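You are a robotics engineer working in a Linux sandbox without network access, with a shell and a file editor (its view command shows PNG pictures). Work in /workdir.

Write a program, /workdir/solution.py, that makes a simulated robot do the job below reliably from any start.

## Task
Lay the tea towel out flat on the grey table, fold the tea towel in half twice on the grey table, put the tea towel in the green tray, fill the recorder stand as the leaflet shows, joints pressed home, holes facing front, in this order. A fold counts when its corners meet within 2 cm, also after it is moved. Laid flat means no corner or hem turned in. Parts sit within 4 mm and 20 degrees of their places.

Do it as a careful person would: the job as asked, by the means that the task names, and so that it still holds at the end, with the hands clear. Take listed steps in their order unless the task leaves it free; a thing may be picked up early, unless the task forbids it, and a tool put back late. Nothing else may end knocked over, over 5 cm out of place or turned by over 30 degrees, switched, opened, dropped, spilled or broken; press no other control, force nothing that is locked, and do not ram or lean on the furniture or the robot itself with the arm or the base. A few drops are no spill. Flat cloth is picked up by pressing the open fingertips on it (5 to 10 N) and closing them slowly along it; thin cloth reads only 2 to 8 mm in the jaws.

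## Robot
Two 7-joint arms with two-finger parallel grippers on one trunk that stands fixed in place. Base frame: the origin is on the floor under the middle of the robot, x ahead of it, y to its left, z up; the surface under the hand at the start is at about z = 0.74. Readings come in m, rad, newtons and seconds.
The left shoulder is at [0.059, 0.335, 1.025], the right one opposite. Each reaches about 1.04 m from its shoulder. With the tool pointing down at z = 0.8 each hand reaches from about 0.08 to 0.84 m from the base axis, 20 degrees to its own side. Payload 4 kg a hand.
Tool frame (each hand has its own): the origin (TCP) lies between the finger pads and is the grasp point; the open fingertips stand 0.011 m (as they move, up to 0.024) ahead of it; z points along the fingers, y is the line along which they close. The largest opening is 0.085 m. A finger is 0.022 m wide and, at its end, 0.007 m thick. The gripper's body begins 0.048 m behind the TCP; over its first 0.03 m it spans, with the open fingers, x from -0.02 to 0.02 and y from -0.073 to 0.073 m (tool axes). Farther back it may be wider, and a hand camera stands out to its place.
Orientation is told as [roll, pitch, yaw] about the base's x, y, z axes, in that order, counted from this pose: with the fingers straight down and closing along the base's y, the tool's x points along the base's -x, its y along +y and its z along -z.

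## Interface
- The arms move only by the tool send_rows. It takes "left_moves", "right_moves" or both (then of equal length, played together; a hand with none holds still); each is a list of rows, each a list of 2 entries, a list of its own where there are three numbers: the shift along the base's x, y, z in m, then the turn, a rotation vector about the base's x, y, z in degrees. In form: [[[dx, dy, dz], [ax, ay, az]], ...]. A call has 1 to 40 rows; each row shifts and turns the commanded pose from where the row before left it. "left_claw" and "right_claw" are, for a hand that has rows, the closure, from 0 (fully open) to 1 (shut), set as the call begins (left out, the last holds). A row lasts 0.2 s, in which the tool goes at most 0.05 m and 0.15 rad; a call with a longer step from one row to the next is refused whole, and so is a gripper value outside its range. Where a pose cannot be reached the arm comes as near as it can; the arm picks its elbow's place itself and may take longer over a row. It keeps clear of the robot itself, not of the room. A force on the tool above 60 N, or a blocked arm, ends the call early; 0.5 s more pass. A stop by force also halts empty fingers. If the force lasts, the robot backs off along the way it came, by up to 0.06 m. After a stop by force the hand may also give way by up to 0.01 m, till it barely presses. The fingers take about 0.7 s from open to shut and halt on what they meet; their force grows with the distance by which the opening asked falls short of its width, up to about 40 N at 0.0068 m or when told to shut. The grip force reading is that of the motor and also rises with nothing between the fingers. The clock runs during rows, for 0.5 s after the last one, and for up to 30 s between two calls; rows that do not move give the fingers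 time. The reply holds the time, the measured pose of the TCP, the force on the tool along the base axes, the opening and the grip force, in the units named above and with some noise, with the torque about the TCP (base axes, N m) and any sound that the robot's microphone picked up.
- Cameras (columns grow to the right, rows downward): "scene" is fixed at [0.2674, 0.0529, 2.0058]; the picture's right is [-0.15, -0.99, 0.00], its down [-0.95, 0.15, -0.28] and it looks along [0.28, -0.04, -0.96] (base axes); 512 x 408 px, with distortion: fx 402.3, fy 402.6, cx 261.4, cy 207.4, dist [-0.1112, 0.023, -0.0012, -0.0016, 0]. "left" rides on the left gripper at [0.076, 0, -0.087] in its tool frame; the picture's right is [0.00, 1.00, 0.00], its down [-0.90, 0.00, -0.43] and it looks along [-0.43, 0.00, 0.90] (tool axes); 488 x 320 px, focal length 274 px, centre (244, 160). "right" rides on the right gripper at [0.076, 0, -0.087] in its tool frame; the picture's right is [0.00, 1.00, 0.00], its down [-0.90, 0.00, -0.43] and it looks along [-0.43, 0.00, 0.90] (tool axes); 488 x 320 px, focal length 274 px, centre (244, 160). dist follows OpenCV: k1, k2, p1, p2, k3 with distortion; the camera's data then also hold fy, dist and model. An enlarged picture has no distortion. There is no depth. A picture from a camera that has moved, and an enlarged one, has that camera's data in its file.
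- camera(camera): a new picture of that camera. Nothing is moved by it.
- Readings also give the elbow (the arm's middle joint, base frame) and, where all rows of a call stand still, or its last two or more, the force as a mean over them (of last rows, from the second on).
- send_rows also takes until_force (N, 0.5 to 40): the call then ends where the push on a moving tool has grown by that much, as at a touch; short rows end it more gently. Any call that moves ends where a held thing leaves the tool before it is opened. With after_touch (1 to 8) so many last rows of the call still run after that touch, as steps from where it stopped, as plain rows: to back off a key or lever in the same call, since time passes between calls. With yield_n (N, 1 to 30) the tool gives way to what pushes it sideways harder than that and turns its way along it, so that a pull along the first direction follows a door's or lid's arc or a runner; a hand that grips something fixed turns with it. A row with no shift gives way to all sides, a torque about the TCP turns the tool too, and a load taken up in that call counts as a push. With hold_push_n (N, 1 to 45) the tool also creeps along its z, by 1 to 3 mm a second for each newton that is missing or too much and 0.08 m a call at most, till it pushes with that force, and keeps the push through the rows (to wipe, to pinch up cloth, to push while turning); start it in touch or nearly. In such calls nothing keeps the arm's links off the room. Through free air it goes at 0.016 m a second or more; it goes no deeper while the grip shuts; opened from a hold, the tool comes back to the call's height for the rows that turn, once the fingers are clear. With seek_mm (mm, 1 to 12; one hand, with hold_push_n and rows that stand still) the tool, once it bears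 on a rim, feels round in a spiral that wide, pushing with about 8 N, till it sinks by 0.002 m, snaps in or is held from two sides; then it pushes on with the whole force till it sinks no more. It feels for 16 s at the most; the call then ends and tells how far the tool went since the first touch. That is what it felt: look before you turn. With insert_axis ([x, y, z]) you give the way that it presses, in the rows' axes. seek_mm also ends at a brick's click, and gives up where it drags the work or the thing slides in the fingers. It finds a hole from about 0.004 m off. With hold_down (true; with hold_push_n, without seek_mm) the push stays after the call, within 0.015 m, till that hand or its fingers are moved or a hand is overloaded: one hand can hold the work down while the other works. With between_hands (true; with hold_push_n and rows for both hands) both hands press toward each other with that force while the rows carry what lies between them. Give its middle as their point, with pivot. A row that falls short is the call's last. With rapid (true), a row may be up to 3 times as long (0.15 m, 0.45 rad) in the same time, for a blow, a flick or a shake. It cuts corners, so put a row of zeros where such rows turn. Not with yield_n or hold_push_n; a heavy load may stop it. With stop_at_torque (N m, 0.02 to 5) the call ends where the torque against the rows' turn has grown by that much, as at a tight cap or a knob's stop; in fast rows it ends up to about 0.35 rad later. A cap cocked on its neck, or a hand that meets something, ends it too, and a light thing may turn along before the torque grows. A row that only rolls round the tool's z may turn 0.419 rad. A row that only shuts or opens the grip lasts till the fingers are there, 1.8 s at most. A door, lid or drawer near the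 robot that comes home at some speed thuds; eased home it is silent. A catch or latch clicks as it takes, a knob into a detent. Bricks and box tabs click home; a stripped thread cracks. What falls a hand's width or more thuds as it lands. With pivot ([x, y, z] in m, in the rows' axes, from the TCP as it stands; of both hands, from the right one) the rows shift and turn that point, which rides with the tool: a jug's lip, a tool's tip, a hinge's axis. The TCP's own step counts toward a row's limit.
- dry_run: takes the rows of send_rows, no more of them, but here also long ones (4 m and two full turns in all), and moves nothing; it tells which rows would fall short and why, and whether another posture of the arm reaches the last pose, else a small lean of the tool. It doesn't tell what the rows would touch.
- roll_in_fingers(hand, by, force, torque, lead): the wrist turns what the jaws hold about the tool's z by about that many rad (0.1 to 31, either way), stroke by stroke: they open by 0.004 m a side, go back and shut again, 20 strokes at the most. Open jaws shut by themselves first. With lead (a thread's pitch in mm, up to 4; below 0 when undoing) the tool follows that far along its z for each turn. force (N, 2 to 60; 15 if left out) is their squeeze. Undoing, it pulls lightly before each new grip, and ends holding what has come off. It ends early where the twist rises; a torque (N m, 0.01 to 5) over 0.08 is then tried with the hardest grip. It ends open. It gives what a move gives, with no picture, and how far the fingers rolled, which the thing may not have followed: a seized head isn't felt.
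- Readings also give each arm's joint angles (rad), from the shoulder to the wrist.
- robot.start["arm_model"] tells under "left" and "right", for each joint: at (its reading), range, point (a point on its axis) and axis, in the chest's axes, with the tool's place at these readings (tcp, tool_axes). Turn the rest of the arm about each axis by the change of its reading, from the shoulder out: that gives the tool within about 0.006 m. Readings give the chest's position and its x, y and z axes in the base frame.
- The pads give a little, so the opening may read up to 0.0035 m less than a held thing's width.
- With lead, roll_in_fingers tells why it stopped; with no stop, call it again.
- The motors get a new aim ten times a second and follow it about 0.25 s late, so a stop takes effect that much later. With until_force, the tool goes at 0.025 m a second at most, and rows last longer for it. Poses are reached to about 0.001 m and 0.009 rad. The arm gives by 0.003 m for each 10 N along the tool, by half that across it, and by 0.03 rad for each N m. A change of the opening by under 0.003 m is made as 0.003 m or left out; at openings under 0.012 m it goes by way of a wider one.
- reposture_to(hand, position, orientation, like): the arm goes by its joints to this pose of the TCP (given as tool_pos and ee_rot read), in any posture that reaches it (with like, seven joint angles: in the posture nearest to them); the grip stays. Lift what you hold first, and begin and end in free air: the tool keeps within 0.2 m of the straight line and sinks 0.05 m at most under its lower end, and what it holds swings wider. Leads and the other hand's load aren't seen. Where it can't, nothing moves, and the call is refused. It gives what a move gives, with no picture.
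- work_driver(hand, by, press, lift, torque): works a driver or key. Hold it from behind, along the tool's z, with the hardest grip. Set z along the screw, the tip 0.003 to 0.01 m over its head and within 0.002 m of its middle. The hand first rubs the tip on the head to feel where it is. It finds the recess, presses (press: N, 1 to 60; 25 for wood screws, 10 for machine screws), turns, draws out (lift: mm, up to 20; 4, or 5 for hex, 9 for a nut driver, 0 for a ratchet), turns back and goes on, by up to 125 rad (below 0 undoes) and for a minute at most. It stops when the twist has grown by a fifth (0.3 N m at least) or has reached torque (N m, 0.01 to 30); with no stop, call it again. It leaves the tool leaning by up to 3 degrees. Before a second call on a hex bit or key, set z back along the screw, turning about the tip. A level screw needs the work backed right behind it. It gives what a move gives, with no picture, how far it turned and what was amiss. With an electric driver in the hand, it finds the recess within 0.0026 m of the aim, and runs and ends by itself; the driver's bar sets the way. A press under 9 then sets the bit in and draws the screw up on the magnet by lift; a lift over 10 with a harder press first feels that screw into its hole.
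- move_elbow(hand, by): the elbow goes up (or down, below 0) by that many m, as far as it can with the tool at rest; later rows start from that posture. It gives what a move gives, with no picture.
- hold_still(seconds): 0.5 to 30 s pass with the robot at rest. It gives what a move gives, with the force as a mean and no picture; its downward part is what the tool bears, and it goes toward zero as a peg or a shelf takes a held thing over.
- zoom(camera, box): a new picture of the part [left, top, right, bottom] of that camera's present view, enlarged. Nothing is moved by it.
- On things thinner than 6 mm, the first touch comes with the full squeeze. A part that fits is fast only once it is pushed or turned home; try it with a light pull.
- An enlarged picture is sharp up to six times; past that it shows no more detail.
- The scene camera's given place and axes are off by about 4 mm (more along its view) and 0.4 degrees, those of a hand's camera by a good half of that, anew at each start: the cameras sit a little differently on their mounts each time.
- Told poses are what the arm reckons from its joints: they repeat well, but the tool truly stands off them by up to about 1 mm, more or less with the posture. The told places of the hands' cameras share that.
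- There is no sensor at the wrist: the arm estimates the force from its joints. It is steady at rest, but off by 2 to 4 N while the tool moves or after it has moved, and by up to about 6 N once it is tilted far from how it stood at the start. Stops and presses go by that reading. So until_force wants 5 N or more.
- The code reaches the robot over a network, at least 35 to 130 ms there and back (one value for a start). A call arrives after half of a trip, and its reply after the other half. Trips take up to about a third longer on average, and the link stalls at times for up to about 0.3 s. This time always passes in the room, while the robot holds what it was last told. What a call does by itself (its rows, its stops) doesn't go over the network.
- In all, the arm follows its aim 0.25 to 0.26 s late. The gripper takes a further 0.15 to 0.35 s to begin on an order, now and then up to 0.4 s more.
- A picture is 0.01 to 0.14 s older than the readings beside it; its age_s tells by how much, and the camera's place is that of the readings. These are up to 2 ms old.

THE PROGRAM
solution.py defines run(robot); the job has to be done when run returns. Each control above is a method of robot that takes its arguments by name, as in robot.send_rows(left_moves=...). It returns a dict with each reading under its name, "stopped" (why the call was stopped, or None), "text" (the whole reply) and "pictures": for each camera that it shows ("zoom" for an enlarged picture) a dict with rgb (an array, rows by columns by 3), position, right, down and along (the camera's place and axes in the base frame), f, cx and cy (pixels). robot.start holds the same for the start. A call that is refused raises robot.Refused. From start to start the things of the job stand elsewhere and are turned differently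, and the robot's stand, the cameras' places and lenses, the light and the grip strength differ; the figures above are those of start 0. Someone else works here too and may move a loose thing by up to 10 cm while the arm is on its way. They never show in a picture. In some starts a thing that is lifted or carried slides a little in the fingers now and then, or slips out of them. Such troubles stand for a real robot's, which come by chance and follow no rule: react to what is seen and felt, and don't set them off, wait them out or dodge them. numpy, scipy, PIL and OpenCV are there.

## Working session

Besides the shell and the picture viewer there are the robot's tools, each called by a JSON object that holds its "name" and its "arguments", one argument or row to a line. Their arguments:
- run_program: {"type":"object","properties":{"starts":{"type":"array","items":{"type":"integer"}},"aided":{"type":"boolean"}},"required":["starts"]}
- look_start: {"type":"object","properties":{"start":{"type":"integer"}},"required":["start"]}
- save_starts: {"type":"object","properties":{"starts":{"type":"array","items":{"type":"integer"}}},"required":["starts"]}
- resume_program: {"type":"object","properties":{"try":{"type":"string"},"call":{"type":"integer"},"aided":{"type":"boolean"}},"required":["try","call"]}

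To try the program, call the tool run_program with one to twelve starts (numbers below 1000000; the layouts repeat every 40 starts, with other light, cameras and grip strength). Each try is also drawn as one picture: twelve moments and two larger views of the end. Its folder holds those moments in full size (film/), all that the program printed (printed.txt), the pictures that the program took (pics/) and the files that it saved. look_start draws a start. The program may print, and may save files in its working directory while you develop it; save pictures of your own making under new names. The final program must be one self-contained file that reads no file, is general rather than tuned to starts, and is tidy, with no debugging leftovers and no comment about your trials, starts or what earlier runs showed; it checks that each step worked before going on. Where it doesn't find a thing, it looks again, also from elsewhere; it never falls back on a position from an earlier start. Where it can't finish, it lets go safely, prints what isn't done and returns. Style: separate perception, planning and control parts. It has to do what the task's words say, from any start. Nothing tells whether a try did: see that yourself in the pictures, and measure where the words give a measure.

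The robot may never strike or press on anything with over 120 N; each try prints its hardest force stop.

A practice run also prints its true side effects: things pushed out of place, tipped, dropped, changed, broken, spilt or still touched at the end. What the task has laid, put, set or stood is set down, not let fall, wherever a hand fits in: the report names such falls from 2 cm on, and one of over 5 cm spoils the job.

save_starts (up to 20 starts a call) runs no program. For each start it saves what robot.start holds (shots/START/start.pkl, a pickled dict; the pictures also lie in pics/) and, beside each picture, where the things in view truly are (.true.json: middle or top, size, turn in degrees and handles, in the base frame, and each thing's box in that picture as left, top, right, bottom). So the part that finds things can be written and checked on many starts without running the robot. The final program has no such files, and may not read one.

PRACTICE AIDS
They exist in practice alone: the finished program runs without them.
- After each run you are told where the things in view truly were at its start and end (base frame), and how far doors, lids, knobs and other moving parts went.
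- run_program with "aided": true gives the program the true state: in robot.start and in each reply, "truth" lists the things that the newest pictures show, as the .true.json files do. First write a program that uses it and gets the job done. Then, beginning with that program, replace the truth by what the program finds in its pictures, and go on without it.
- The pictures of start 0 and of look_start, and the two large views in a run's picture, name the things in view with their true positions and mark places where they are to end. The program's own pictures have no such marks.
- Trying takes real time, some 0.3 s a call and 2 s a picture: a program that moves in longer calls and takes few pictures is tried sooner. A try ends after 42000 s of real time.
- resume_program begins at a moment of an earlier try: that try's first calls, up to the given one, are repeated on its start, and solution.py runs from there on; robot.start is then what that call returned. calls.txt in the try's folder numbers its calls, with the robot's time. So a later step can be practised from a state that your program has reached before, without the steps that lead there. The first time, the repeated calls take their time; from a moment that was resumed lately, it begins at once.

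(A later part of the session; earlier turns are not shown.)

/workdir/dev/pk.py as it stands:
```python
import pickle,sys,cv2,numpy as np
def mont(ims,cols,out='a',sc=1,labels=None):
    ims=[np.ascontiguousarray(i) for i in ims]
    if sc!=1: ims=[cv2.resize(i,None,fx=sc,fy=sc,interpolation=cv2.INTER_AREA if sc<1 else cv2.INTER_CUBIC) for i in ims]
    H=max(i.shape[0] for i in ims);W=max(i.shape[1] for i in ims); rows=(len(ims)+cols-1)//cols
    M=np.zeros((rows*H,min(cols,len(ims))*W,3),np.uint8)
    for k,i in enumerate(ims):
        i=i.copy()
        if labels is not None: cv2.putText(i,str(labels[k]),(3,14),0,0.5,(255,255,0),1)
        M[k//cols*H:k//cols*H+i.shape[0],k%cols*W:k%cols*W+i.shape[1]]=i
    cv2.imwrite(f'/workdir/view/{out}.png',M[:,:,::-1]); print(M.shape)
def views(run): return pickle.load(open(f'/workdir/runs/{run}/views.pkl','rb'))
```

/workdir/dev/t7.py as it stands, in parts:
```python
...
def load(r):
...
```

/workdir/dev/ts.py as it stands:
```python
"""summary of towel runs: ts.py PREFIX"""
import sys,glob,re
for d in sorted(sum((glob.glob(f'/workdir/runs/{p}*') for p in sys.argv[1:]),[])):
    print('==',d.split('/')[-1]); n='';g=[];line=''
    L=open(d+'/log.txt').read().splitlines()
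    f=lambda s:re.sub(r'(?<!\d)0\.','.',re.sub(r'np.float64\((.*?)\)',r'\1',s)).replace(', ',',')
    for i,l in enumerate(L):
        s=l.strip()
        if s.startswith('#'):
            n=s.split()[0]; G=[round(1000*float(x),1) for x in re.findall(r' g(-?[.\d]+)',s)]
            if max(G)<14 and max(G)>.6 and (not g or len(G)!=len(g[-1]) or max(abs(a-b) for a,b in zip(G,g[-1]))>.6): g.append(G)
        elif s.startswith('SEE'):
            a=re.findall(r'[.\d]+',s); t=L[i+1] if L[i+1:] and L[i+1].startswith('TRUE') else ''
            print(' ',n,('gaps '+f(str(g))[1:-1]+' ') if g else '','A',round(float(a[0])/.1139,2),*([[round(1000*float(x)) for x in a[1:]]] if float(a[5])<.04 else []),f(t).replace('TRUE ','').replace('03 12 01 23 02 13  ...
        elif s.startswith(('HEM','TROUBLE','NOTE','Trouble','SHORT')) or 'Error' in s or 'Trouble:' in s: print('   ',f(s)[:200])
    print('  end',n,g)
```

{"name": "run_program", "arguments": {
  "starts": [13,30,22,5,9,17],
  "aided": true
}}

```text
start 13: the program ran to its end; ended at 190 s after 87 calls; force stops 0; side effects: none; picture: runs/073_start13/film.png
truly, at the start (base frame, m): tea towel middle [0.543, -0.07, 0.757], its own corners [[0.421, -0.046, 0.741], [0.522, -0.133, 0.742], [0.687, -0.118, 0.741], [0.571, -0.013, 0.741]], 28% lying open; grey table top [0.581, -0.048, 0.74], turned -95.0 degrees; towel tray top [0.511, 0.31, 0.744], turned -69.0 degrees; recorder stand middle [0.461, -0.184, 0.765], turned -77.0 degrees; cleaning rod middle [0.592, -0.437, 0.855], turned -79.0 degrees; cream foot joint middle [0.388, -0.415, 0.781], turned -79.0 degrees; red foot joint middle [0.339, -0.494, 0.781], turned -79.0 degrees; blue foot joint middle [0.326, -0.428, 0.781], turned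 -79.0 degrees; cream middle joint middle [0.465, -0.469, 0.835], turned -79.0 degrees; cream head joint middle [0.514, -0.389, 0.811], turned -79.0 degrees; red middle joint middle [0.527, -0.456, 0.835], turned -79.0 degrees; red head joint middle [0.451, -0.402, 0.811], turned -79.0 degrees; blue middle joint middle [0.577, -0.377, 0.835], turned -79.0 degrees; blue head joint middle [0.37, -0.474, 0.765], turned -75.0 degrees; drying board middle [0.458, -0.436, 0.759], turned -79.0 degrees; leaflet middle [0.758, -0.391, 0.873], turned -94.0 degrees
truly, at the end (base frame, m): tea towel middle [0.544, 0.081, 0.756], its own corners [[0.397, 0.024, 0.741], [0.54, -0.036, 0.741], [0.621, 0.017, 0.741], [0.622, 0.231, 0.742]], 36% lying open; grey table top [0.581, -0.048, 0.74], turned -95.0 degrees; towel tray top [0.513, 0.311, 0.744], turned -69.0 degrees; recorder stand middle [0.461, -0.184, 0.765], turned -77.0 degrees; cleaning rod middle [0.592, -0.437, 0.855], turned -79.0 degrees; cream foot joint middle [0.388, -0.415, 0.781], turned -79.0 degrees; red foot joint middle [0.339, -0.494, 0.781], turned -79.0 degrees; blue foot joint middle [0.326, -0.428, 0.781], turned -79.0 degrees; cream middle joint middle [0.465, -0.469, 0.835], turned -79.0 degrees; cream head joint middle [0.514, -0.389, 0.811], turned -79.0 degrees; red middle joint middle [0.527, -0.456, 0.835], turned -79.0 degrees; red head joint middle [0.451, -0.402, 0.811], turned -79.0 degrees; blue middle joint middle [0.577, -0.377, 0.835], turned -79.0 degrees; blue head joint middle [0.37, -0.474, 0.765], turned -75.0 degrees; drying board middle [0.458, -0.436, 0.759], turned -79.0 degrees; green tray middle [0.513, 0.311, 0.755], turned -69.0 degrees

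start 30: the program ran to its end; ended at 558 s after 251 calls; force stops 0; side effects: none; picture: runs/073_start30/film.png
truly, at the start (base frame, m): tea towel middle [0.7, 0.054, 0.758], its own corners [[0.591, 0.038, 0.754], [0.673, 0.066, 0.741], [0.827, -0.048, 0.745], [0.727, 0.158, 0.741]], 28% lying open; grey table top [0.76, 0.059, 0.74], turned -94.0 degrees; towel tray top [0.769, 0.455, 0.744], turned -104.0 degrees; recorder stand middle [0.587, -0.104, 0.765], turned -91.0 degrees; cleaning rod middle [0.761, -0.324, 0.855], turned -94.0 degrees; cream foot joint middle [0.56, -0.233, 0.781], turned -121.0 degrees; red foot joint middle [0.503, -0.312, 0.781], turned -94.0 degrees; blue foot joint middle [0.508, -0.244, 0.781], turned -94.0 degrees; cream middle joint middle [0.631, -0.321, 0.835], turned -94.0 degrees; cream head joint middle [0.699, -0.257, 0.811], turned -94.0 degrees; red middle joint middle [0.694, -0.325, 0.835], turned -94.0 degrees; red head joint middle [0.635, -0.253, 0.811], turned -94.0 degrees; blue middle joint middle [0.763, -0.262, 0.835], turned -94.0 degrees; blue head joint middle [0.567, -0.316, 0.811], turned -94.0 degrees; drying board middle [0.633, -0.287, 0.759], turned -94.0 degrees
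truly, at the end (base frame, m): tea towel middle [0.768, 0.447, 0.749], its own corners [[0.658, 0.396, 0.746], [0.674, 0.39, 0.753], [0.675, 0.379, 0.749], [0.663, 0.397, 0.749]], 26% lying open; grey table top [0.76, 0.059, 0.74], turned -94.0 degrees; towel tray top [0.768, 0.452, 0.744], turned -104.0 degrees; recorder stand middle [0.587, -0.104, 0.765], turned -91.0 degrees; cleaning rod middle [0.761, -0.324, 0.855], turned -94.0 degrees; cream foot joint middle [0.56, -0.233, 0.781], turned -121.0 degrees; red foot joint middle [0.503, -0.312, 0.781], turned -94.0 degrees; blue foot joint middle [0.508, -0.244, 0.781], turned -94.0 degrees; cream middle joint middle [0.631, -0.321, 0.835], turned -94.0 degrees; cream head joint middle [0.699, -0.257, 0.811], turned -94.0 degrees; red middle joint middle [0.694, -0.325, 0.835], turned -94.0 degrees; red head joint middle [0.635, -0.253, 0.811], turned -94.0 degrees; blue middle joint middle [0.763, -0.262, 0.835], turned -94.0 degrees; blue head joint middle [0.567, -0.316, 0.811], turned -94.0 degrees; green tray middle [0.768, 0.452, 0.755], turned -104.0 degrees; drying board middle [0.633, -0.287, 0.759], turned -94.0 degrees

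start 22: the program ran to its end; ended at 452 s after 207 calls; force stops 0; side effects: none; picture: runs/073_start22/film.png
truly, at the start (base frame, m): tea towel middle [0.583, 0.112, 0.76], its own corners [[0.485, 0.049, 0.75], [0.53, 0.103, 0.741], [0.731, 0.067, 0.764], [0.542, 0.217, 0.742]], 27% lying open; grey table top [0.576, 0.053, 0.74], turned -91.0 degrees; towel tray top [0.569, 0.385, 0.744], turned -81.0 degrees; recorder stand middle [0.468, -0.072, 0.765], turned -73.0 degrees; cleaning rod middle [0.563, -0.347, 0.855], turned -94.0 degrees; cream foot joint middle [0.386, -0.254, 0.781], turned 56.0 degrees; red foot joint middle [0.304, -0.336, 0.781], turned -94.0 degrees; blue foot joint middle [0.309, -0.268, 0.781], turned -94.0 degrees; cream middle joint middle [0.432, -0.344, 0.835], turned -94.0 degrees; cream head joint middle [0.5, -0.281, 0.811], turned -94.0 degrees; red middle joint middle [0.496, -0.348, 0.835], turned -94.0 degrees; red head joint middle [0.436, -0.276, 0.811], turned -94.0 degrees; blue middle joint middle [0.564, -0.285, 0.835], turned -94.0 degrees; blue head joint middle [0.383, -0.362, 0.763], turned -50.0 degrees; drying board middle [0.434, -0.31, 0.759], turned -94.0 degrees; leaflet middle [0.77, -0.224, 0.873], turned -85.0 degrees
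truly, at the end (base frame, m): tea towel middle [0.574, 0.37, 0.748], its own corners [[0.497, 0.278, 0.745], [0.495, 0.295, 0.749], [0.502, 0.276, 0.751], [0.499, 0.28, 0.747]], 26% lying open; grey table top [0.576, 0.053, 0.74], turned -91.0 degrees; towel tray top [0.57, 0.383, 0.744], turned -81.0 degrees; recorder stand middle [0.468, -0.072, 0.765], turned -73.0 degrees; cream foot joint middle [0.386, -0.254, 0.781], turned 56.0 degrees; red foot joint middle [0.304, -0.336, 0.781], turned -94.0 degrees; blue foot joint middle [0.309, -0.268, 0.781], turned -94.0 degrees; cream middle joint middle [0.432, -0.344, 0.835], turned -94.0 degrees; cream head joint middle [0.5, -0.281, 0.811], turned -94.0 degrees; red middle joint middle [0.496, -0.348, 0.835], turned -94.0 degrees; red head joint middle [0.436, -0.276, 0.811], turned -94.0 degrees; blue head joint middle [0.383, -0.362, 0.763], turned -50.0 degrees; drying board middle [0.434, -0.31, 0.759], turned -94.0 degrees; green tray middle [0.57, 0.383, 0.755], turned -81.0 degrees

start 5: the program ran to its end; ended at 204 s after 94 calls; force stops 1, the hardest at 70 N; side effects: none; picture: runs/073_start5/film.png
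truly, at the start (base frame, m): tea towel middle [0.756, -0.057, 0.756], its own corners [[0.641, -0.057, 0.765], [0.737, -0.11, 0.742], [0.881, -0.117, 0.748], [0.752, -0.005, 0.741]], 30% lying open; grey table top [0.739, -0.061, 0.74], turned -90.0 degrees; towel tray top [0.678, 0.249, 0.744], turned -85.0 degrees; recorder stand middle [0.633, -0.21, 0.765], turned -71.0 degrees; cleaning rod middle [0.747, -0.485, 0.855], turned -95.0 degrees; cream foot joint middle [0.558, -0.407, 0.781], turned -95.0 degrees; red foot joint middle [0.488, -0.469, 0.781], turned -95.0 degrees; blue foot joint middle [0.477, -0.416, 0.781], turned 141.0 degrees; cream middle joint middle [0.616, -0.48, 0.835], turned -95.0 degrees; cream head joint middle [0.686, -0.418, 0.811], turned -95.0 degrees; red middle joint middle [0.68, -0.486, 0.835], turned -95.0 degrees; red head joint middle [0.622, -0.413, 0.811], turned -95.0 degrees; blue middle joint middle [0.749, -0.424, 0.835], turned -95.0 degrees; blue head joint middle [0.552, -0.475, 0.811], turned -95.0 degrees; drying board middle [0.619, -0.446, 0.759], turned -95.0 degrees; leaflet middle [0.935, -0.381, 0.873], turned -94.0 degrees
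truly, at the end (base frame, m): tea towel middle [0.571, 0.049, 0.755], its own corners [[0.494, 0.163, 0.741], [0.452, -0.03, 0.742], [0.647, -0.047, 0.741], [0.606, 0.082, 0.758]], 32% lying open; grey table top [0.739, -0.061, 0.74], turned -90.0 degrees; towel tray top [0.675, 0.248, 0.744], turned -86.0 degrees; recorder stand middle [0.633, -0.21, 0.765], turned -71.0 degrees; cleaning rod middle [0.747, -0.485, 0.855], turned -95.0 degrees; cream foot joint middle [0.558, -0.407, 0.781], turned -95.0 degrees; red foot joint middle [0.488, -0.469, 0.781], turned -95.0 degrees; blue foot joint middle [0.477, -0.416, 0.781], turned 141.0 degrees; cream middle joint middle [0.616, -0.48, 0.835], turned -95.0 degrees; cream head joint middle [0.686, -0.418, 0.811], turned -95.0 degrees; red middle joint middle [0.68, -0.486, 0.835], turned -95.0 degrees; red head joint middle [0.622, -0.413, 0.811], turned -95.0 degrees; blue middle joint middle [0.749, -0.424, 0.835], turned -95.0 degrees; blue head joint middle [0.552, -0.475, 0.811], turned -95.0 degrees; drying board middle [0.619, -0.446, 0.759], turned -95.0 degrees; green tray middle [0.675, 0.248, 0.755], turned -86.0 degrees

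start 9: the program ran to its end; ended at 406 s after 180 calls; force stops 0; side effects: none; picture: runs/073_start9/film.png
truly, at the start (base frame, m): tea towel middle [0.536, 0.098, 0.762], its own corners [[0.444, 0.037, 0.75], [0.486, 0.097, 0.741], [0.679, 0.073, 0.741], [0.475, 0.19, 0.741]], 24% lying open; grey table top [0.594, 0.045, 0.74], turned -94.0 degrees; towel tray top [0.505, 0.41, 0.744], turned -123.0 degrees; recorder stand middle [0.486, -0.129, 0.765], turned -83.0 degrees; cleaning rod middle [0.602, -0.411, 0.855], turned -91.0 degrees; cream foot joint middle [0.409, -0.345, 0.781], turned -91.0 degrees; red foot joint middle [0.352, -0.394, 0.781], turned 139.0 degrees; blue foot joint middle [0.345, -0.344, 0.781], turned -91.0 degrees; cream middle joint middle [0.471, -0.415, 0.835], turned -91.0 degrees; cream head joint middle [0.537, -0.348, 0.811], turned -91.0 degrees; red middle joint middle [0.535, -0.416, 0.835], turned -91.0 degrees; red head joint middle [0.473, -0.347, 0.811], turned -91.0 degrees; blue middle joint middle [0.601, -0.35, 0.835], turned -91.0 degrees; blue head joint middle [0.407, -0.413, 0.811], turned -91.0 degrees; drying board middle [0.472, -0.381, 0.759], turned -91.0 degrees; leaflet middle [0.762, -0.326, 0.873], turned -90.0 degrees
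truly, at the end (base frame, m): tea towel middle [0.463, 0.153, 0.744], its own corners [[0.411, 0.259, 0.741], [0.396, 0.239, 0.744], [0.379, 0.233, 0.743], [0.405, 0.258, 0.744]], 28% lying open; grey table top [0.594, 0.045, 0.74], turned -94.0 degrees; towel tray top [0.505, 0.411, 0.744], turned -123.0 degrees; recorder stand middle [0.486, -0.129, 0.765], turned -83.0 degrees; cleaning rod middle [0.602, -0.411, 0.855], turned -91.0 degrees; cream foot joint middle [0.409, -0.345, 0.781], turned -91.0 degrees; red foot joint middle [0.352, -0.394, 0.781], turned 139.0 degrees; blue foot joint middle [0.345, -0.344, 0.781], turned -91.0 degrees; cream middle joint middle [0.471, -0.415, 0.835], turned -91.0 degrees; cream head joint middle [0.537, -0.348, 0.811], turned -91.0 degrees; red middle joint middle [0.535, -0.416, 0.835], turned -91.0 degrees; red head joint middle [0.473, -0.347, 0.811], turned -91.0 degrees; blue middle joint middle [0.601, -0.35, 0.835], turned -91.0 degrees; blue head joint middle [0.407, -0.413, 0.811], turned -91.0 degrees; drying board middle [0.472, -0.381, 0.759], turned -91.0 degrees; green tray middle [0.505, 0.411, 0.755], turned -123.0 degrees

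start 17: the program ran to its end; ended at 177 s after 81 calls; force stops 0; side effects: none; picture: runs/073_start17/film.png
truly, at the start (base frame, m): tea towel middle [0.715, -0.043, 0.758], its own corners [[0.623, -0.118, 0.75], [0.679, -0.055, 0.741], [0.857, -0.073, 0.763], [0.68, 0.064, 0.741]], 26% lying open; grey table top [0.748, -0.027, 0.74], turned -97.0 degrees; towel tray top [0.741, 0.332, 0.744], turned -108.0 degrees; recorder stand middle [0.641, -0.19, 0.765], turned -98.0 degrees; cleaning rod middle [0.767, -0.416, 0.855], turned -95.0 degrees; cream foot joint middle [0.578, -0.337, 0.781], turned -95.0 degrees; red foot joint middle [0.508, -0.399, 0.781], turned -95.0 degrees; blue foot joint middle [0.514, -0.332, 0.781], turned -95.0 degrees; cream middle joint middle [0.636, -0.411, 0.835], turned -95.0 degrees; cream head joint middle [0.706, -0.348, 0.811], turned -95.0 degrees; red middle joint middle [0.7, -0.416, 0.835], turned -95.0 degrees; red head joint middle [0.642, -0.343, 0.811], turned -95.0 degrees; blue middle joint middle [0.769, -0.354, 0.835], turned -95.0 degrees; blue head joint middle [0.572, -0.405, 0.811], turned -95.0 degrees; drying board middle [0.639, -0.377, 0.759], turned -95.0 degrees
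truly, at the end (base frame, m): tea towel middle [0.603, 0.083, 0.743], its own corners [[0.474, 0.279, 0.741], [0.411, 0.008, 0.698], [0.695, -0.089, 0.741], [0.763, 0.146, 0.741]], 78% lying open; grey table top [0.748, -0.027, 0.74], turned -97.0 degrees; towel tray top [0.74, 0.332, 0.744], turned -108.0 degrees; recorder stand middle [0.641, -0.19, 0.765], turned -98.0 degrees; cleaning rod middle [0.767, -0.416, 0.855], turned -95.0 degrees; cream foot joint middle [0.578, -0.337, 0.781], turned -95.0 degrees; red foot joint middle [0.508, -0.399, 0.781], turned -95.0 degrees; blue foot joint middle [0.514, -0.332, 0.781], turned -95.0 degrees; cream middle joint middle [0.636, -0.411, 0.835], turned -95.0 degrees; cream head joint middle [0.706, -0.348, 0.811], turned -95.0 degrees; red middle joint middle [0.7, -0.416, 0.835], turned -95.0 degrees; red head joint middle [0.642, -0.343, 0.811], turned -95.0 degrees; blue middle joint middle [0.769, -0.354, 0.835], turned -95.0 degrees; blue head joint middle [0.572, -0.405, 0.811], turned -95.0 degrees; green tray middle [0.74, 0.332, 0.755], turned -108.0 degrees; drying board middle [0.639, -0.377, 0.759], turned -95.0 degrees
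```

```bash
cd /workdir && python dev/ts.py 073
```

```text
== 073_start13
  #37 gaps [2.8]  A 0.27 [136, 213, 117, 285, 28, 12] open .28 top .804 [153,165,133,156,275,129]
    HEM 1 None x .39 32 [(-88,.79,.75),(106,.48,.34)] None False off [60,1]
  #46  A 0.35 open .36 top .797 [224,115,154,181,267,171]
    HEM 1 None x .39 4 [(237,.76,.65),(100,.61,.67)] None True off [66,0]
  #57  A 0.4 open .42 top .796 [279,141,154,179,272,242]
    HEM 1 straightened x .38 8 [(242,.69,.39),(125,.67,.58)] 270 True off [54,6]
    TROUBLE the towel cannot be carried there
    NOTE ['the towel does not lie folded in the tray (the towel cannot be carried there)']
  end #86 [[10.5, 10.9], [3.2, 3.8], [2.8]]
== 073_start17
  #36 gaps [2.9]  A 0.23 [134, 126, 181, 247, 34, 79] open .26 top .801 [190,180,84,224,238,119]
    HEM 1 None x .34 54 [(-58,.52,.45),(134,.5,.37)] None True off [20,7]
  #47  A 0.4 open .4 top .79 [364,165,120,258,270,257]
    HEM 1 straightened x .31 26 [(-87,.49,.23),(145,.4,.21)] 135 True off [50,5]
    SHORT {'left': <[.7127,.1077,.769] y128 l0@180>,'right': <[.6949,-.0371,.769] y218 l0@-180>} []
    TROUBLE carrying a hand did not get where it was sent
    TROUBLE stopped in row 1 (right hand): the arm was blocked (hand on the other arm); the commanded pose is now the measured one
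    NOTE ['the towel does not lie folded in the tray (stopped in row 1 (right hand): the arm was blocked (hand on the other arm); the commanded pose is now the measured one)']
  end #80 [[9.9, 7.7], [2.4, 2.0], [2.9]]
== 073_start22
  #36 gaps [2.7]  A 0.26 open .27 top .798 [177,205,70,242,247,114]
    HEM 1 None x .38 54 [(-7,.29,-.06),(134,.39,.26)] 135 True off [5,6]
  #47  A 0.37 open .38 top .792 [346,135,90,287,222,287]
    HEM 1 straightened x .38 5 [(233,.81,.68),(127,.54,.45)] 135 True off [0,1]
  #77 gaps [6.6,10.5],[3.1,2.7],[10.5,10.5]  A 0.86 [262, 355, 258, 391, 19, 4] open .85 top .776 [364,381,232,284,449,456]
    HEM 1 laid x .37 -2 [(217,.83,.65),(125,.5,.55)] 135 True off [0,3]
  #90  A 0.99 [287, 381, 294, 389, 6, 5] open .98 top .749 [390,392,292,285,491,480]
  #113 gaps [10.9,11.3],[2.7,3.1]  A 0.5 [292, 193, 297, 192, 4, 2] open .52 top .747 [8,8,293,294,301,286]
  #123  A 0.5 [193, 298, 192, 293, 5, 1] open .52 top .747 [8,8,293,294,301,286]
  #155 gaps [12.5,10.1],[4.7,3.5]  A 0.25 [193, 150, 198, 140, 6, 3] open .26 top .757 [3,17,7,21,23,5]
  #167  A 0.25 [139, 194, 150, 200, 7, 1] open .27 top .757 [3,17,8,22,23,5]
  #193 gaps [12.9],[10.5],[9.7]  A 0.26 [144, 199, 153, 201, 4, 2] open .26 top .763 [3,21,18,5,7,17]
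    NOTE []
  end #206 [[2.7]]
== 073_start30
  #35 gaps [2.7]  A 0.27 [148, 141, 170, 263, 31, 25] open .28 top .802 [181,191,87,229,251,106]
    HEM 1 None x .32 37 [(-60,-.28,-.7),(108,.54,.52)] None True off [37,4]
  #46  A 0.33 open .35 top .8 [237,151,113,263,254,177]
    HEM 1 straightened x .28 2 [(235,.62,.3),(112,.45,.39)] 135 True off [42,3]
  #76 gaps [8.4,8.8],[2.7,2.7],[7.1,10.7]  A 0.64 [245, 304, 236, 293, 28, 30] open .67 top .779 [329,338,241,238,435,385]
    HEM 1 laid x .28 1 [(213,.52,.3),(127,.42,.19)] 135 True off [39,7]
  #92  A 0.94 [283, 358, 293, 384, 21, 16] open .93 top .765 [364,392,291,249,483,444]
    HEM -1 smoothed x .07 -17 [(-66,.36,.15),(29,.56,.57)] 225 True off [27,4]
  #103  A 0.98 [288, 384, 291, 386, 29, 7] open .96 top .754 [366,385,290,273,488,450]
    HEM -1 straightened x .03 5 [(-46,.78,.76),(45,.56,.57)] 225 True off [3,4]
  #133 gaps [9.7,6.7],[2.3,2.3],[10.5,10.5]  A 1.0 [293, 388, 288, 389, 6, 7] open .98 top .763 [378,392,291,282,492,467]
  #143  A 1.01 [295, 389, 293, 393, 8, 3] open 1.0 top .764 [379,395,294,283,492,474]
  #165 gaps [12.0,12.0],[2.3,4.0],[2.3,2.7]  A 0.51 [295, 195, 295, 194, 4, 1] open .5 top .751 [4,6,292,293,295,290]
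  #175  A 0.51 [195, 297, 194, 296, 4, 1] open .51 top .751 [5,7,292,294,296,290]
  #207 gaps [12.8,10.1],[4.0,4.0]  A 0.25 [199, 150, 204, 135, 14, 10] open .27 top .758 [13,14,22,19,33,9]
  #216  A 0.25 [133, 199, 152, 204, 12, 3] open .27 top .758 [13,14,23,20,34,10]
  #239 gaps [12.8],[6.3],[4.8]  A 0.26 [139, 195, 145, 214, 15, 9] open .26 top .767 [6,11,18,21,24,13]
    TROUBLE the corners do not meet
    NOTE ['the towel does not lie folded in the tray (the corners do not meet)']
  end #250 [[3.2]]
== 073_start5
  #37 gaps [2.7]  A 0.3 open .3 top .8 [124,144,112,170,247,106]
    HEM 1 None x .37 45 [(-61,.69,.43),(94,.52,.32)] None False off [84,5]
  #48  A 0.37 open .35 top .787 [194,29,165,166,169,191]
    HEM 1 None x .33 -10 [(231,.57,-.07),(154,.2,.26)] 135 True off [65,0]
  #61  A 0.34 open .37 top .785 [200,96,179,183,199,253]
    HEM 1 straightened x .31 21 [(-40,.34,-.01),(70,.55,.42)] 135 True off [70,1]
    SHORT {'left': <[.393,.1129,1.162] y136 l0@-0>,'right': <[.3941,-.0168,1.162] y226 l0@0>} []
    TROUBLE carrying a hand did not get where it was sent
    SHORT {'left': <[.393,.1129,1.162] y136 l0@-0>,'right': <[.3941,-.0168,1.162] y226 l0@0>} ['left hand out of reach,approached as far as the arm can: row 1 (row 1: the arm would meet the other arm; sho
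    TROUBLE a hand did not get where it was sent
    NOTE ['the towel does not lie folded in the tray (a hand did not get where it was sent)']
  end #93 [[10.4, 8.8], [4.1, 4.1], [4.1, 2.7], [3.2, 2.7], [3.2]]
== 073_start9
  #36 gaps [2.7]  A 0.22 [153, 220, 181, 114, 33, 65] open .24 top .812 [156,194,73,235,237,93]
    HEM 1 None x .3 63 [(-37,.67,.41),(127,.54,.52)] 135 True off [2,1]
  #47  A 0.29 open .31 top .795 [303,153,69,287,160,234]
    HEM 1 straightened x .33 -1 [(231,.82,.77),(109,.27,.29)] 135 True off [2,2]
  #75 gaps [8.8,8.8],[2.3,2.7],[10.5,10.7]  A 0.78 open .8 top .773 [396,314,263,266,452,428]
    HEM 1 laid x .37 -3 [(223,.82,.8),(106,.39,.17)] 135 True off [1,2]
  #86  A 0.91 [291, 391, 242, 384, 18, 36] open .91 top .773 [396,365,264,288,486,452]
    HEM -1 smoothed x .03 4 [(-49,.8,.81),(41,.8,.79)] 225 True off [2,14]
  #100  A 0.99 [289, 389, 293, 386, 6, 1] open .98 top .752 [394,382,289,289,482,485]
  #123 gaps [11.5,12.0],[2.7,2.7]  A 0.5 [293, 192, 297, 194, 5, 0] open .53 top .747 [3,4,289,295,293,291]
  #133  A 0.51 [192, 300, 193, 294, 5, 1] open .52 top .747 [2,4,290,296,295,291]
  #165 gaps [13.2,12.4],[3.6,4.4]  A 0.26 [197, 154, 212, 139, 23, 6] open .28 top .758 [6,18,25,36,41,21]
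    TROUBLE the corners do not meet
    NOTE ['the towel does not lie folded in the tray (the corners do not meet)']
  end #179 [[2.7]]
```

```bash
cd /workdir && cat dev/hv.py dev/v.py; for r in 22 30 9; do python - <<E
import pickle
V=pickle.load(open('runs/073_start$r/views.pkl','rb')); print([(i,v['call'],v['hand'][0]) for i,v in enumerate(V)][10:])
E
done; sed -n '/#133 /,/#166 /p' runs/073_start9/log.txt | cut -c1-260
```

```text
"""top views of the towel with true corners: hv.py cols scale RUN:calls ..."""
import sys,re; sys.path.insert(0,'/workdir/dev')
from pk import *
from sol import *
ims=[];labs=[]
for a in sys.argv[3:]:
    run,sel=a.split(':',1); V=views(run); L=open(f'/workdir/runs/{run}/log.txt').read().splitlines(); calls=[]
    for l in L:
        if l.strip().startswith('#'): n=int(l.split()[0][1:])
        if l.startswith('SEE'): calls.append(n+1)
    for c in np.array(calls)[eval(f'np.s_[{sel}]')].reshape(-1):
        v=next(v for v in V if v['call']==c); P=Picture(v,v['mount'],v['grey']); T=v['truth'].get('tea towel')
        if T: C=np.array(T['own_corners']); mid=(C[:,:2].min(0)+C[:,:2].max(0))/4+np.array(T['centre'][:2])/2
        else: C=[]; mid=P.on_plane(np.array(P.rgb.shape[1::-1])/2,.74)[:2]+[.04,0]
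        G=Grid(Frame(mid,180),(.44,.4),.001); im=np.ascontiguousarray(P.sample(P.rgb,at_height(G.points,.745))[0].astype(np.uint8))
        for i,q in enumerate(C):
            r,k=G.cells(P.on_plane(P.pixels(q),.745)).astype(int); cv2.circle(im,(k,r),3,(255,0,0),-1); cv2.putText(im,f'{i}:{1000*q[2]-740:.0f}',(k+5,r-3),0,.45,(0,0,255),1)
        ims.append(im); labs.append(run.split('start')[1]+'#'+str(c))
mont(ims,int(sys.argv[1]),sc=float(sys.argv[2]),labels=labs)
import sys; sys.path.insert(0,'/workdir/dev')
from pk import *
V=views(sys.argv[1]); sel=eval(sys.argv[2]) if len(sys.argv)>2 else V
mont([v['rgb'][:320] if v['hand']!='scene' else cv2.resize(v['rgb'],None,fx=320/v['rgb'].shape[0],fy=320/v['rgb'].shape[0],interpolation=cv2.INTER_AREA) for v in [dict(v,rgb=cv2.resize(v['rgb'],(488,320),interpolation=cv2.INTER_AREA)) if v['hand']!='scene' else v for v in sel]],int(sys.argv[3]) if len(sys.argv)>3 else 4,sc=float(sys.argv[4]) if len(sys.argv)>4 else .8,labels=[v['call'] for v in sel])
[(10, 37, 'l'), (11, 39, 'l'), (12, 48, 'l'), (13, 50, 'l'), (14, 64, 's'), (15, 76, 'l'), (16, 78, 'l'), (17, 80, 'l'), (18, 89, 'l'), (19, 91, 'l'), (20, 101, 'l'), (21, 102, 'r'), (22, 112, 'l'), (23, 114, 'l'), (24, 124, 'l'), (25, 145, 'l'), (26, 146, 'r'), (27, 156, 'l'), (28, 161, 'l'), (29, 168, 'l'), (30, 194, 'l'), (31, 196, 'l'), (32, 199, 'l'), (33, 207, 'l')]
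[(10, 36, 'l'), (11, 38, 'l'), (12, 47, 'l'), (13, 49, 'l'), (14, 63, 's'), (15, 75, 'l'), (16, 77, 'l'), (17, 79, 'l'), (18, 91, 'l'), (19, 93, 'l'), (20, 95, 'l'), (21, 104, 'l'), (22, 106, 'l'), (23, 120, 's'), (24, 132, 'l'), (25, 134, 'l'), (26, 144, 'l'), (27, 154, 'l'), (28, 155, 'r'), (29, 164, 'l'), (30, 166, 'l'), (31, 176, 'l'), (32, 197, 'l'), (33, 198, 'r'), (34, 208, 'l'), (35, 210, 'l'), (36, 217, 'l'), (37, 240, 'l'), (38, 243, 'l'), (39, 251, 'l')]
[(10, 37, 'l'), (11, 39, 'l'), (12, 48, 'l'), (13, 50, 'l'), (14, 64, 's'), (15, 76, 'l'), (16, 78, 'l'), (17, 87, 'l'), (18, 89, 'l'), (19, 101, 'l'), (20, 111, 'l'), (21, 112, 'r'), (22, 122, 'l'), (23, 124, 'l'), (24, 134, 'l'), (25, 155, 'l'), (26, 156, 'r'), (27, 166, 'l'), (28, 172, 'l'), (29, 180, 'l')]
   #133 t298 l<[0.4009, 0.1543, 1.1507] y180 l25@0> F[1.2, 1.5, -1.0] g0.0853 e[0.02, 0.35, 1.44]  
      C [[557, 308, 3], [309, 156, 3], [305, 154, 1], [557, 310, 1], 0.747]
SEE area 0.0576 sides [0.1916, 0.3001, 0.1933, 0.2944] fault 0.0053 skew 0.0013
TRUE open 0.52 top 0.747 03 12 01 23 02 13 [2, 4, 290, 296, 295, 291]
   #135 t305 l<[0.4444, 0.3391, 0.846] y302 l0@-58> F[1.1, 0.2, -0.7] g0.0441 e[0.25, 0.33, 1.4]  
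      C [[557, 308, 3], [309, 156, 3], [305, 154, 1], [557, 310, 1], 0.747]
   #136 t310 r<[0.5214, 0.0882, 0.8463] y121 l0@31> F[0.0, 1.3, -0.6] g0.0437 e[0.3, -0.1, 1.28]  
      C [[557, 308, 3], [309, 156, 3], [305, 154, 1], [557, 310, 1], 0.747]
   #137 t312 l<[0.4444, 0.2147, 0.766] y301 l0@121> F[0.1, -0.8, -0.4] g0.0441 e[0.31, 0.25, 1.36] r<[0.5213, 0.0881, 0.7669] y121 l0@31> F[-0.8, -0.2, 0.5] g0.0437 e[0.32, -0.08, 1.25]  
      C [[557, 308, 3], [309, 156, 3], [305, 154, 1], [557, 310, 1], 0.747]
   #138 t313 l<[0.4452, 0.2147, 0.764] y301 l0@121> F[-2.4, 1.0, 14.9] g0.0451 e[0.31, 0.25, 1.35] r<[0.522, 0.0889, 0.7633] y121 l0@65> F[-3.3, -2.1, 14.1] g0.0443 e[0.32, -0.08, 1.24] 14  
      C [[557, 308, 3], [309, 156, 3], [305, 155, 1], [557, 310, 1], 0.747]
   #139 t314 l<[0.4464, 0.2141, 0.7652] y301 l0@65> F[1.4, 0.4, 12.3] g0.0357 e[0.31, 0.25, 1.36] r<[0.5222, 0.0896, 0.7646] y121 l0@62> F[-3.2, -1.4, 14.3] g0.0353 e[0.32, -0.08, 1.24] 14  
      C [[553, 306, 3], [314, 160, 3], [311, 158, 1], [553, 309, 1], 0.749]
   #140 t316 l<[0.446, 0.2132, 0.7659] y301 l0@31> F[1.4, -0.2, 13.3] g0.0265 e[0.31, 0.25, 1.36] r<[0.5229, 0.0902, 0.7653] y121 l1@55> F[-1.5, 0.2, 13.5] g0.026 e[0.32, -0.08, 1.25] 14  
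      C [[547, 305, 3], [318, 161, 3], [314, 159, 1], [546, 307, 1], 0.755]
   #141 t317 l<[0.446, 0.2129, 0.7664] y301 l0@2> F[0.9, -1.4, 14.9] g0.0176 e[0.31, 0.25, 1.36] r<[0.5228, 0.0904, 0.7656] y121 l1@60> F[-2.1, -0.4, 14.0] g0.0164 e[0.32, -0.08, 1.25] 14  
      C [[543, 303, 3], [322, 165, 3], [318, 163, 1], [543, 306, 1], 0.759]
   #142 t323 l<[0.4467, 0.2137, 0.7654] y301 l0@47> F[-0.4, -1.6, 13.8] g0.0288 e[0.31, 0.25, 1.36] r<[0.5232, 0.0907, 0.7647] y121 l1@47> F[-2.0, 0.7, 12.3] g0.0296 e[0.32, -0.08, 1.25] 14  
      C [[549, 306, 3], [319, 162, 3], [316, 160, 1], [549, 309, 1], 0.756]
   #143 t324 l<[0.4459, 0.214, 0.7643] y301 l0@-5> F[0.3, -1.6, 12.9] g0.0407 e[0.31, 0.25, 1.35] r<[0.5232, 0.0902, 0.7631] y121 l1@38> F[-1.9, 0.4, 12.4] g0.0407 e[0.32, -0.08, 1.25] 14  
      C [[552, 308, 3], [315, 158, 3], [311, 156, 1], [552, 311, 1], 0.751]
   #144 t326 l<[0.4443, 0.2151, 0.7877] y301 l0@-59> F[-0.4, -0.1, -0.6] g0.0399 e[0.29, 0.26, 1.37] r<[0.5205, 0.0875, 0.7832] y121 l0@31> F[-0.3, 0.6, -0.9] g0.0397 e[0.31, -0.09, 1.26]  
      C [[553, 308, 3], [313, 158, 3], [309, 156, 1], [553, 310, 1], 0.751]
   #145 t330 l<[0.4439, 0.3379, 0.841] y301 l0@121> F[-0.2, 2.1, -1.1] g0.068 e[0.25, 0.32, 1.4]  
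      C [[553, 308, 3], [313, 158, 3], [309, 156, 1], [553, 310, 1], 0.751]
   #146 t332 r<[0.5204, 0.0879, 0.8412] y121 l0@-14> F[-0.2, 0.8, -1.1] g0.0676 e[0.3, -0.1, 1.28]  
      C [[553, 308, 3], [313, 158, 3], [309, 156, 1], [553, 310, 1], 0.751]
   #147 t334 l<[0.4438, 0.2149, 0.7606] y301 l0@31> F[-0.2, 0.1, -1.7] g0.068 e[0.31, 0.24, 1.35] r<[0.5211, 0.0886, 0.761] y121 l0@-165> F[0.2, -0.8, -1.0] g0.0676 e[0.32, -0.08, 1.24]  
      C [[553, 308, 3], [313, 158, 3], [309, 156, 1], [553, 310, 1], 0.751]
   #148 t335 l<[0.4443, 0.2146, 0.7584] y301 l0@31> F[-2.4, 0.8, 16.0] g0.0695 e[0.31, 0.24, 1.35] r<[0.5223, 0.0894, 0.7578] y121 l0@158> F[-2.4, -2.0, 13.3] g0.0693 e[0.32, -0.08, 1.24] 14  
      C [[553, 308, 3], [313, 158, 3], [309, 156, 1], [553, 310, 1], 0.751]
   #149 t338 l<[0.4454, 0.2141, 0.7616] y301 l0@0> F[-0.8, 1.7, 15.1] g0.0571 e[0.31, 0.24, 1.35] r<[0.5236, 0.0904, 0.7608] y121 l0@121> F[-0.3, -1.7, 14.8] g0.0571 e[0.32, -0.08, 1.24] 14  
      C [[550, 307, 3], [319, 162, 3], [315, 160, 1], [550, 309, 1], 0.76]
   #150 t339 l<[0.4453, 0.214, 0.7639] y301 l0@5> F[-0.4, -0.6, 14.3] g0.0464 e[0.31, 0.24, 1.35] r<[0.5239, 0.0907, 0.7628] y121 l0@110> F[0.0, 0.1, 14.3] g0.0464 e[0.32, -0.08, 1.24] 14  
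      C [[546, 304, 3], [323, 163, 3], [319, 161, 1], [545, 306, 1], 0.764]
   #151 t341 l<[0.4457, 0.2139, 0.7652] y301 l0@31> F[0.0, -0.7, 15.0] g0.0353 e[0.3, 0.24, 1.35] r<[0.5236, 0.0905, 0.7643] y121 l0@99> F[0.0, -0.6, 14.3] g0.0353 e[0.32, -0.08, 1.24] 14  
      C [[540, 300, 3], [328, 166, 3], [324, 164, 1], [540, 303, 1], 0.767]
   #152 t342 l<[0.4458, 0.2141, 0.7661] y301 l0@-4> F[-0.2, -0.8, 13.6] g0.0225 e[0.3, 0.24, 1.36] r<[0.5232, 0.0904, 0.7653] y121 l0@98> F[-0.2, -0.6, 13.4] g0.0235 e[0.32, -0.08, 1.24] 14  
      C [[534, 297, 3], [333, 170, 3], [329, 168, 1], [534, 300, 1], 0.771]
   #153 t344 l<[0.4459, 0.2144, 0.7664] y301 l0@-7> F[1.0, 0.3, 13.8] g0.0132 e[0.3, 0.24, 1.36] r<[0.5231, 0.0906, 0.7656] y121 l0@86> F[-1.2, -1.7, 13.7] g0.0124 e[0.32, -0.08, 1.24] 14  
      C [[531, 295, 3], [338, 173, 3], [334, 171, 1], [530, 298, 1], 0.771]
   #154 t346 l<[0.4467, 0.2146, 0.7664] y301 l0@-7> F[1.6, -0.8, 14.0] g0.0036 e[0.3, 0.24, 1.36] r<[0.523, 0.0909, 0.7656] y121 l0@31> F[-2.0, -0.4, 15.0] g0.0044 e[0.32, -0.08, 1.24] 14  
      C [[531, 295, 3], [338, 173, 3], [335, 170, 1], [530, 298, 1], 0.772]
   #157 t347 l<[0.4439, 0.2151, 0.7788] y301 l0@-149> F[0.5, -1.1, -0.8] g0.0036 e[0.29, 0.24, 1.36] r<[0.5209, 0.088, 0.7747] y121 l0@-171> F[-2.0, 0.8, 0.2] g0.004 e[0.32, -0.08, 1.25]  
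      C [[528, 294, 4], [336, 165, 3], [333, 163, 1], [529, 296, 1], 0.783]
   #158 t353 l<[0.2657, 0.2393, 0.9079] y266 l6@176> F[0.8, 1.0, -1.6] g0.0036 e[0.1, 0.32, 1.44] r<[0.2562, 0.0945, 0.9088] y86 l6@176> F[1.0, -1.3, -1.5] g0.004 e[0.14, -0.13, 1.38]  
      C [[286, 262, 32], [266, 247, 26], [274, 238, 11], [278, 259, 25], 0.913]
   #159 t355 l<[0.2658, 0.2392, 0.9079] y266 l6@176> F[0.9, 1.1, -1.6] g0.0036 e[0.1, 0.32, 1.44] r<[0.2558, 0.095, 0.9074] y86 l6@177> F[0.9, -0.9, -0.6] g0.004 e[0.14, -0.13, 1.38]  
      C [[280, 263, 31], [257, 249, 26], [261, 241, 10], [269, 260, 25], 0.912]
   #160 t360 l<[0.4948, 0.2226, 0.8023] y266 l0@-139> F[1.1, 1.9, -2.2] g0.0036 e[0.3, 0.26, 1.36] r<[0.4854, 0.078, 0.8032] y86 l0@15> F[-1.1, 0.0, -1.3] g0.004 e[0.27, -0.07, 1.28]  
      C [[411, 259, 1], [393, 239, 4], [379, 233, 2], [405, 258, 4], 0.808]
   #161 t362 l<[0.4947, 0.2226, 0.8022] y266 l0@-139> F[1.0, 2.1, -2.1] g0.0397 e[0.3, 0.26, 1.36] r<[0.4853, 0.0781, 0.8031] y86 l0@15> F[-1.1, 0.0, -0.7] g0.0399 e[0.27, -0.07, 1.28]  
      C [[411, 259, 1], [396, 239, 4], [379, 233, 3], [405, 258, 4], 0.758]
   #162 t363 l<[0.4943, 0.223, 0.8623] y266 l0@-139> F[0.3, 0.4, -1.1] g0.0397 e[0.27, 0.27, 1.39] r<[0.485, 0.0785, 0.8632] y86 l0@15> F[-0.3, 0.3, -1.8] g0.0399 e[0.25, -0.09, 1.31]  
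      C [[411, 259, 1], [396, 239, 4], [379, 233, 3], [405, 258, 4], 0.758]
   #163 t368 l<[0.4942, 0.3282, 0.8617] y266 l0@-49> F[1.6, -0.1, -0.4] g0.0397 e[0.27, 0.31, 1.39]  
      C [[411, 259, 1], [396, 239, 4], [379, 233, 3], [405, 258, 4], 0.758]
   #164 t372 r<[0.4199, -0.3704, 1.1005] y180 l0@90> F[-0.8, 1.6, -0.3] g0.0399 e[0.11, -0.36, 1.44]  
      C [[411, 259, 1], [396, 239, 4], [379, 233, 3], [405, 258, 4], 0.758]
   #165 t377 l<[0.4117, 0.1533, 1.1107] y180 l25@0> F[-0.9, 2.0, -1.2] g0.0853 e[0.04, 0.35, 1.44]  
      C [[411, 259, 1], [396, 239, 4], [379, 233, 3], [405, 258, 4], 0.758]
SEE area 0.03 sides [0.1974, 0.1544, 0.2122, 0.1392] fault 0.0234 skew 0.0057
TRUE open 0.28 top 0.758 03 12 01 23 02 13 [6, 18, 25, 36, 41, 21]
TROUBLE the corners do not meet
   #167 t379 l<[0.4116, 0.1533, 1.1106] y180 l25@0> F[-0.9, 1.9, -1.2] g0.0403 e[0.04, 0.35, 1.44] r<[0.4201, -0.3702, 1.1004] y180 l0@180> F[-0.1, 0.0, -0.7] g0.0399 e[0.11, -0.36, 1.44]  
      C [[411, 259, 1], [396, 239, 4], [379, 233, 3], [405, 258, 4], 0.758]
   #168 t382 l<[0.4373, 0.4698, 1.1112] y180 l25@0> F[-0.2, 0.1, -0.7] g0.0853 e[0.02, 0.35, 1.44]  
      C [[411, 259, 1], [396, 239, 4], [379, 233, 3], [405, 258, 4], 0.758]
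   elbow left 0.649 0.3245 0.1017 dev 0.001 1.7
   elbow left 0.417 0.0 0.0962 dev 0.0011 1.8
   #171 t387 l<[0.4426, 0.533, 1.109] y180 l25@0> F[0.2, 0.4, -1.1] g0.0853 e[0.07, 0.34, 1.45]  
      C [[411, 259, 1], [396, 239, 4], [379, 233, 3], [405, 258, 4], 0.758]
tray Frame(origin=array([0.47329345, 0.53421064]), angle=np.float64(-3.940754169814486)) [0.472, 0.533, 0.755]
   #173 t391 l<[0.4812, 0.6455, 0.8278] y176 l0@-26> F[-1.3, 1.1, -0.4] g0.0296 e[0.3, 0.49, 1.34]  
      C [[411, 259, 1], [396, 239, 4], [379, 233, 3], [405, 258, 4], 0.758]
   #174 t394 l<[0.4806, 0.6443, 0.776] y176 l0@142> F[-0.6, -0.9, -0.2] g0.0296 e[0.32, 0.5, 1.31] 10  
      C [[411, 259, 1], [396, 239, 4], [379, 233, 3], [405, 258, 4], 0.758]
   #175 t395 l<[0.4807, 0.6443, 0.7773] y176 l0@142> F[0.4, 0.1, -0.9] g0.0027 e[0.32, 0.5, 1.31]  
      C [[411, 259, 1], [396, 239, 4], [379, 233, 3], [405, 258, 4], 0.758]
   #176 t399 l<[0.5664, 0.5034, 0.7771] y147 l0@113> F[-0.2, -1.1, 1.0] g0.0027 e[0.35, 0.44, 1.31]  
      C [[411, 259, 1], [396, 239, 4], [379, 233, 3], [405, 258, 4], 0.758]
   #177 t401 l<[0.5652, 0.503, 0.7763] y147 l0@113> F[0.1, 0.0, -0.4] g0.0199 e[0.35, 0.44, 1.31]  
      C [[411, 259, 1], [396, 239, 4], [379, 233, 3], [405, 258, 4], 0.758]
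   #178 t402 l<[0.5656, 0.5025, 0.8365] y147 l0@113> F[-0.9, 0.8, -1.7] g0.0199 e[0.33, 0.43, 1.34]  
      C [[411, 259, 1], [396, 239, 4], [379, 233, 3], [405, 258, 4], 0.758]
   #179 t406 l<[0.4424, 0.535, 1.1089] y180 l26@-0> F[0.9, 2.0, 0.3] g0.0853 e[0.07, 0.34, 1.44]  
      C [[411, 259, 1], [396, 239, 4], [379, 233, 3], [405, 258, 4], 0.758]
tray Frame(origin=array([0.50638077, 0.41179155]), angle=np.float64(-33.3749808017056)) [0.505, 0.411, 0.755]
NOTE ['the towel does not lie folded in the tray (the corners do not meet)']
```

```bash
cd /workdir && cat > /tmp/m.py <<'E'
import sys; sys.path.insert(0,'/workdir/dev')
from pk import *
ims=[];labs=[]
for a in sys.argv[3:]:
    r,c=a.split(':'); V=views(r)
    for k in c.split(','):
        v=next(v for v in V if v['call']==int(k)); ims.append(cv2.resize(v['rgb'],(488,320),interpolation=cv2.INTER_AREA)); labs.append(r.split('start')[1]+'#'+k)
mont(ims,int(sys.argv[1]),sc=float(sys.argv[2]),labels=labs)
E
cp /tmp/m.py dev/m.py; python dev/m.py 3 1 073_start22:145,146,156 073_start30:197,198,208 073_start9:155,156,166
```

```text
(960, 1464, 3)
```

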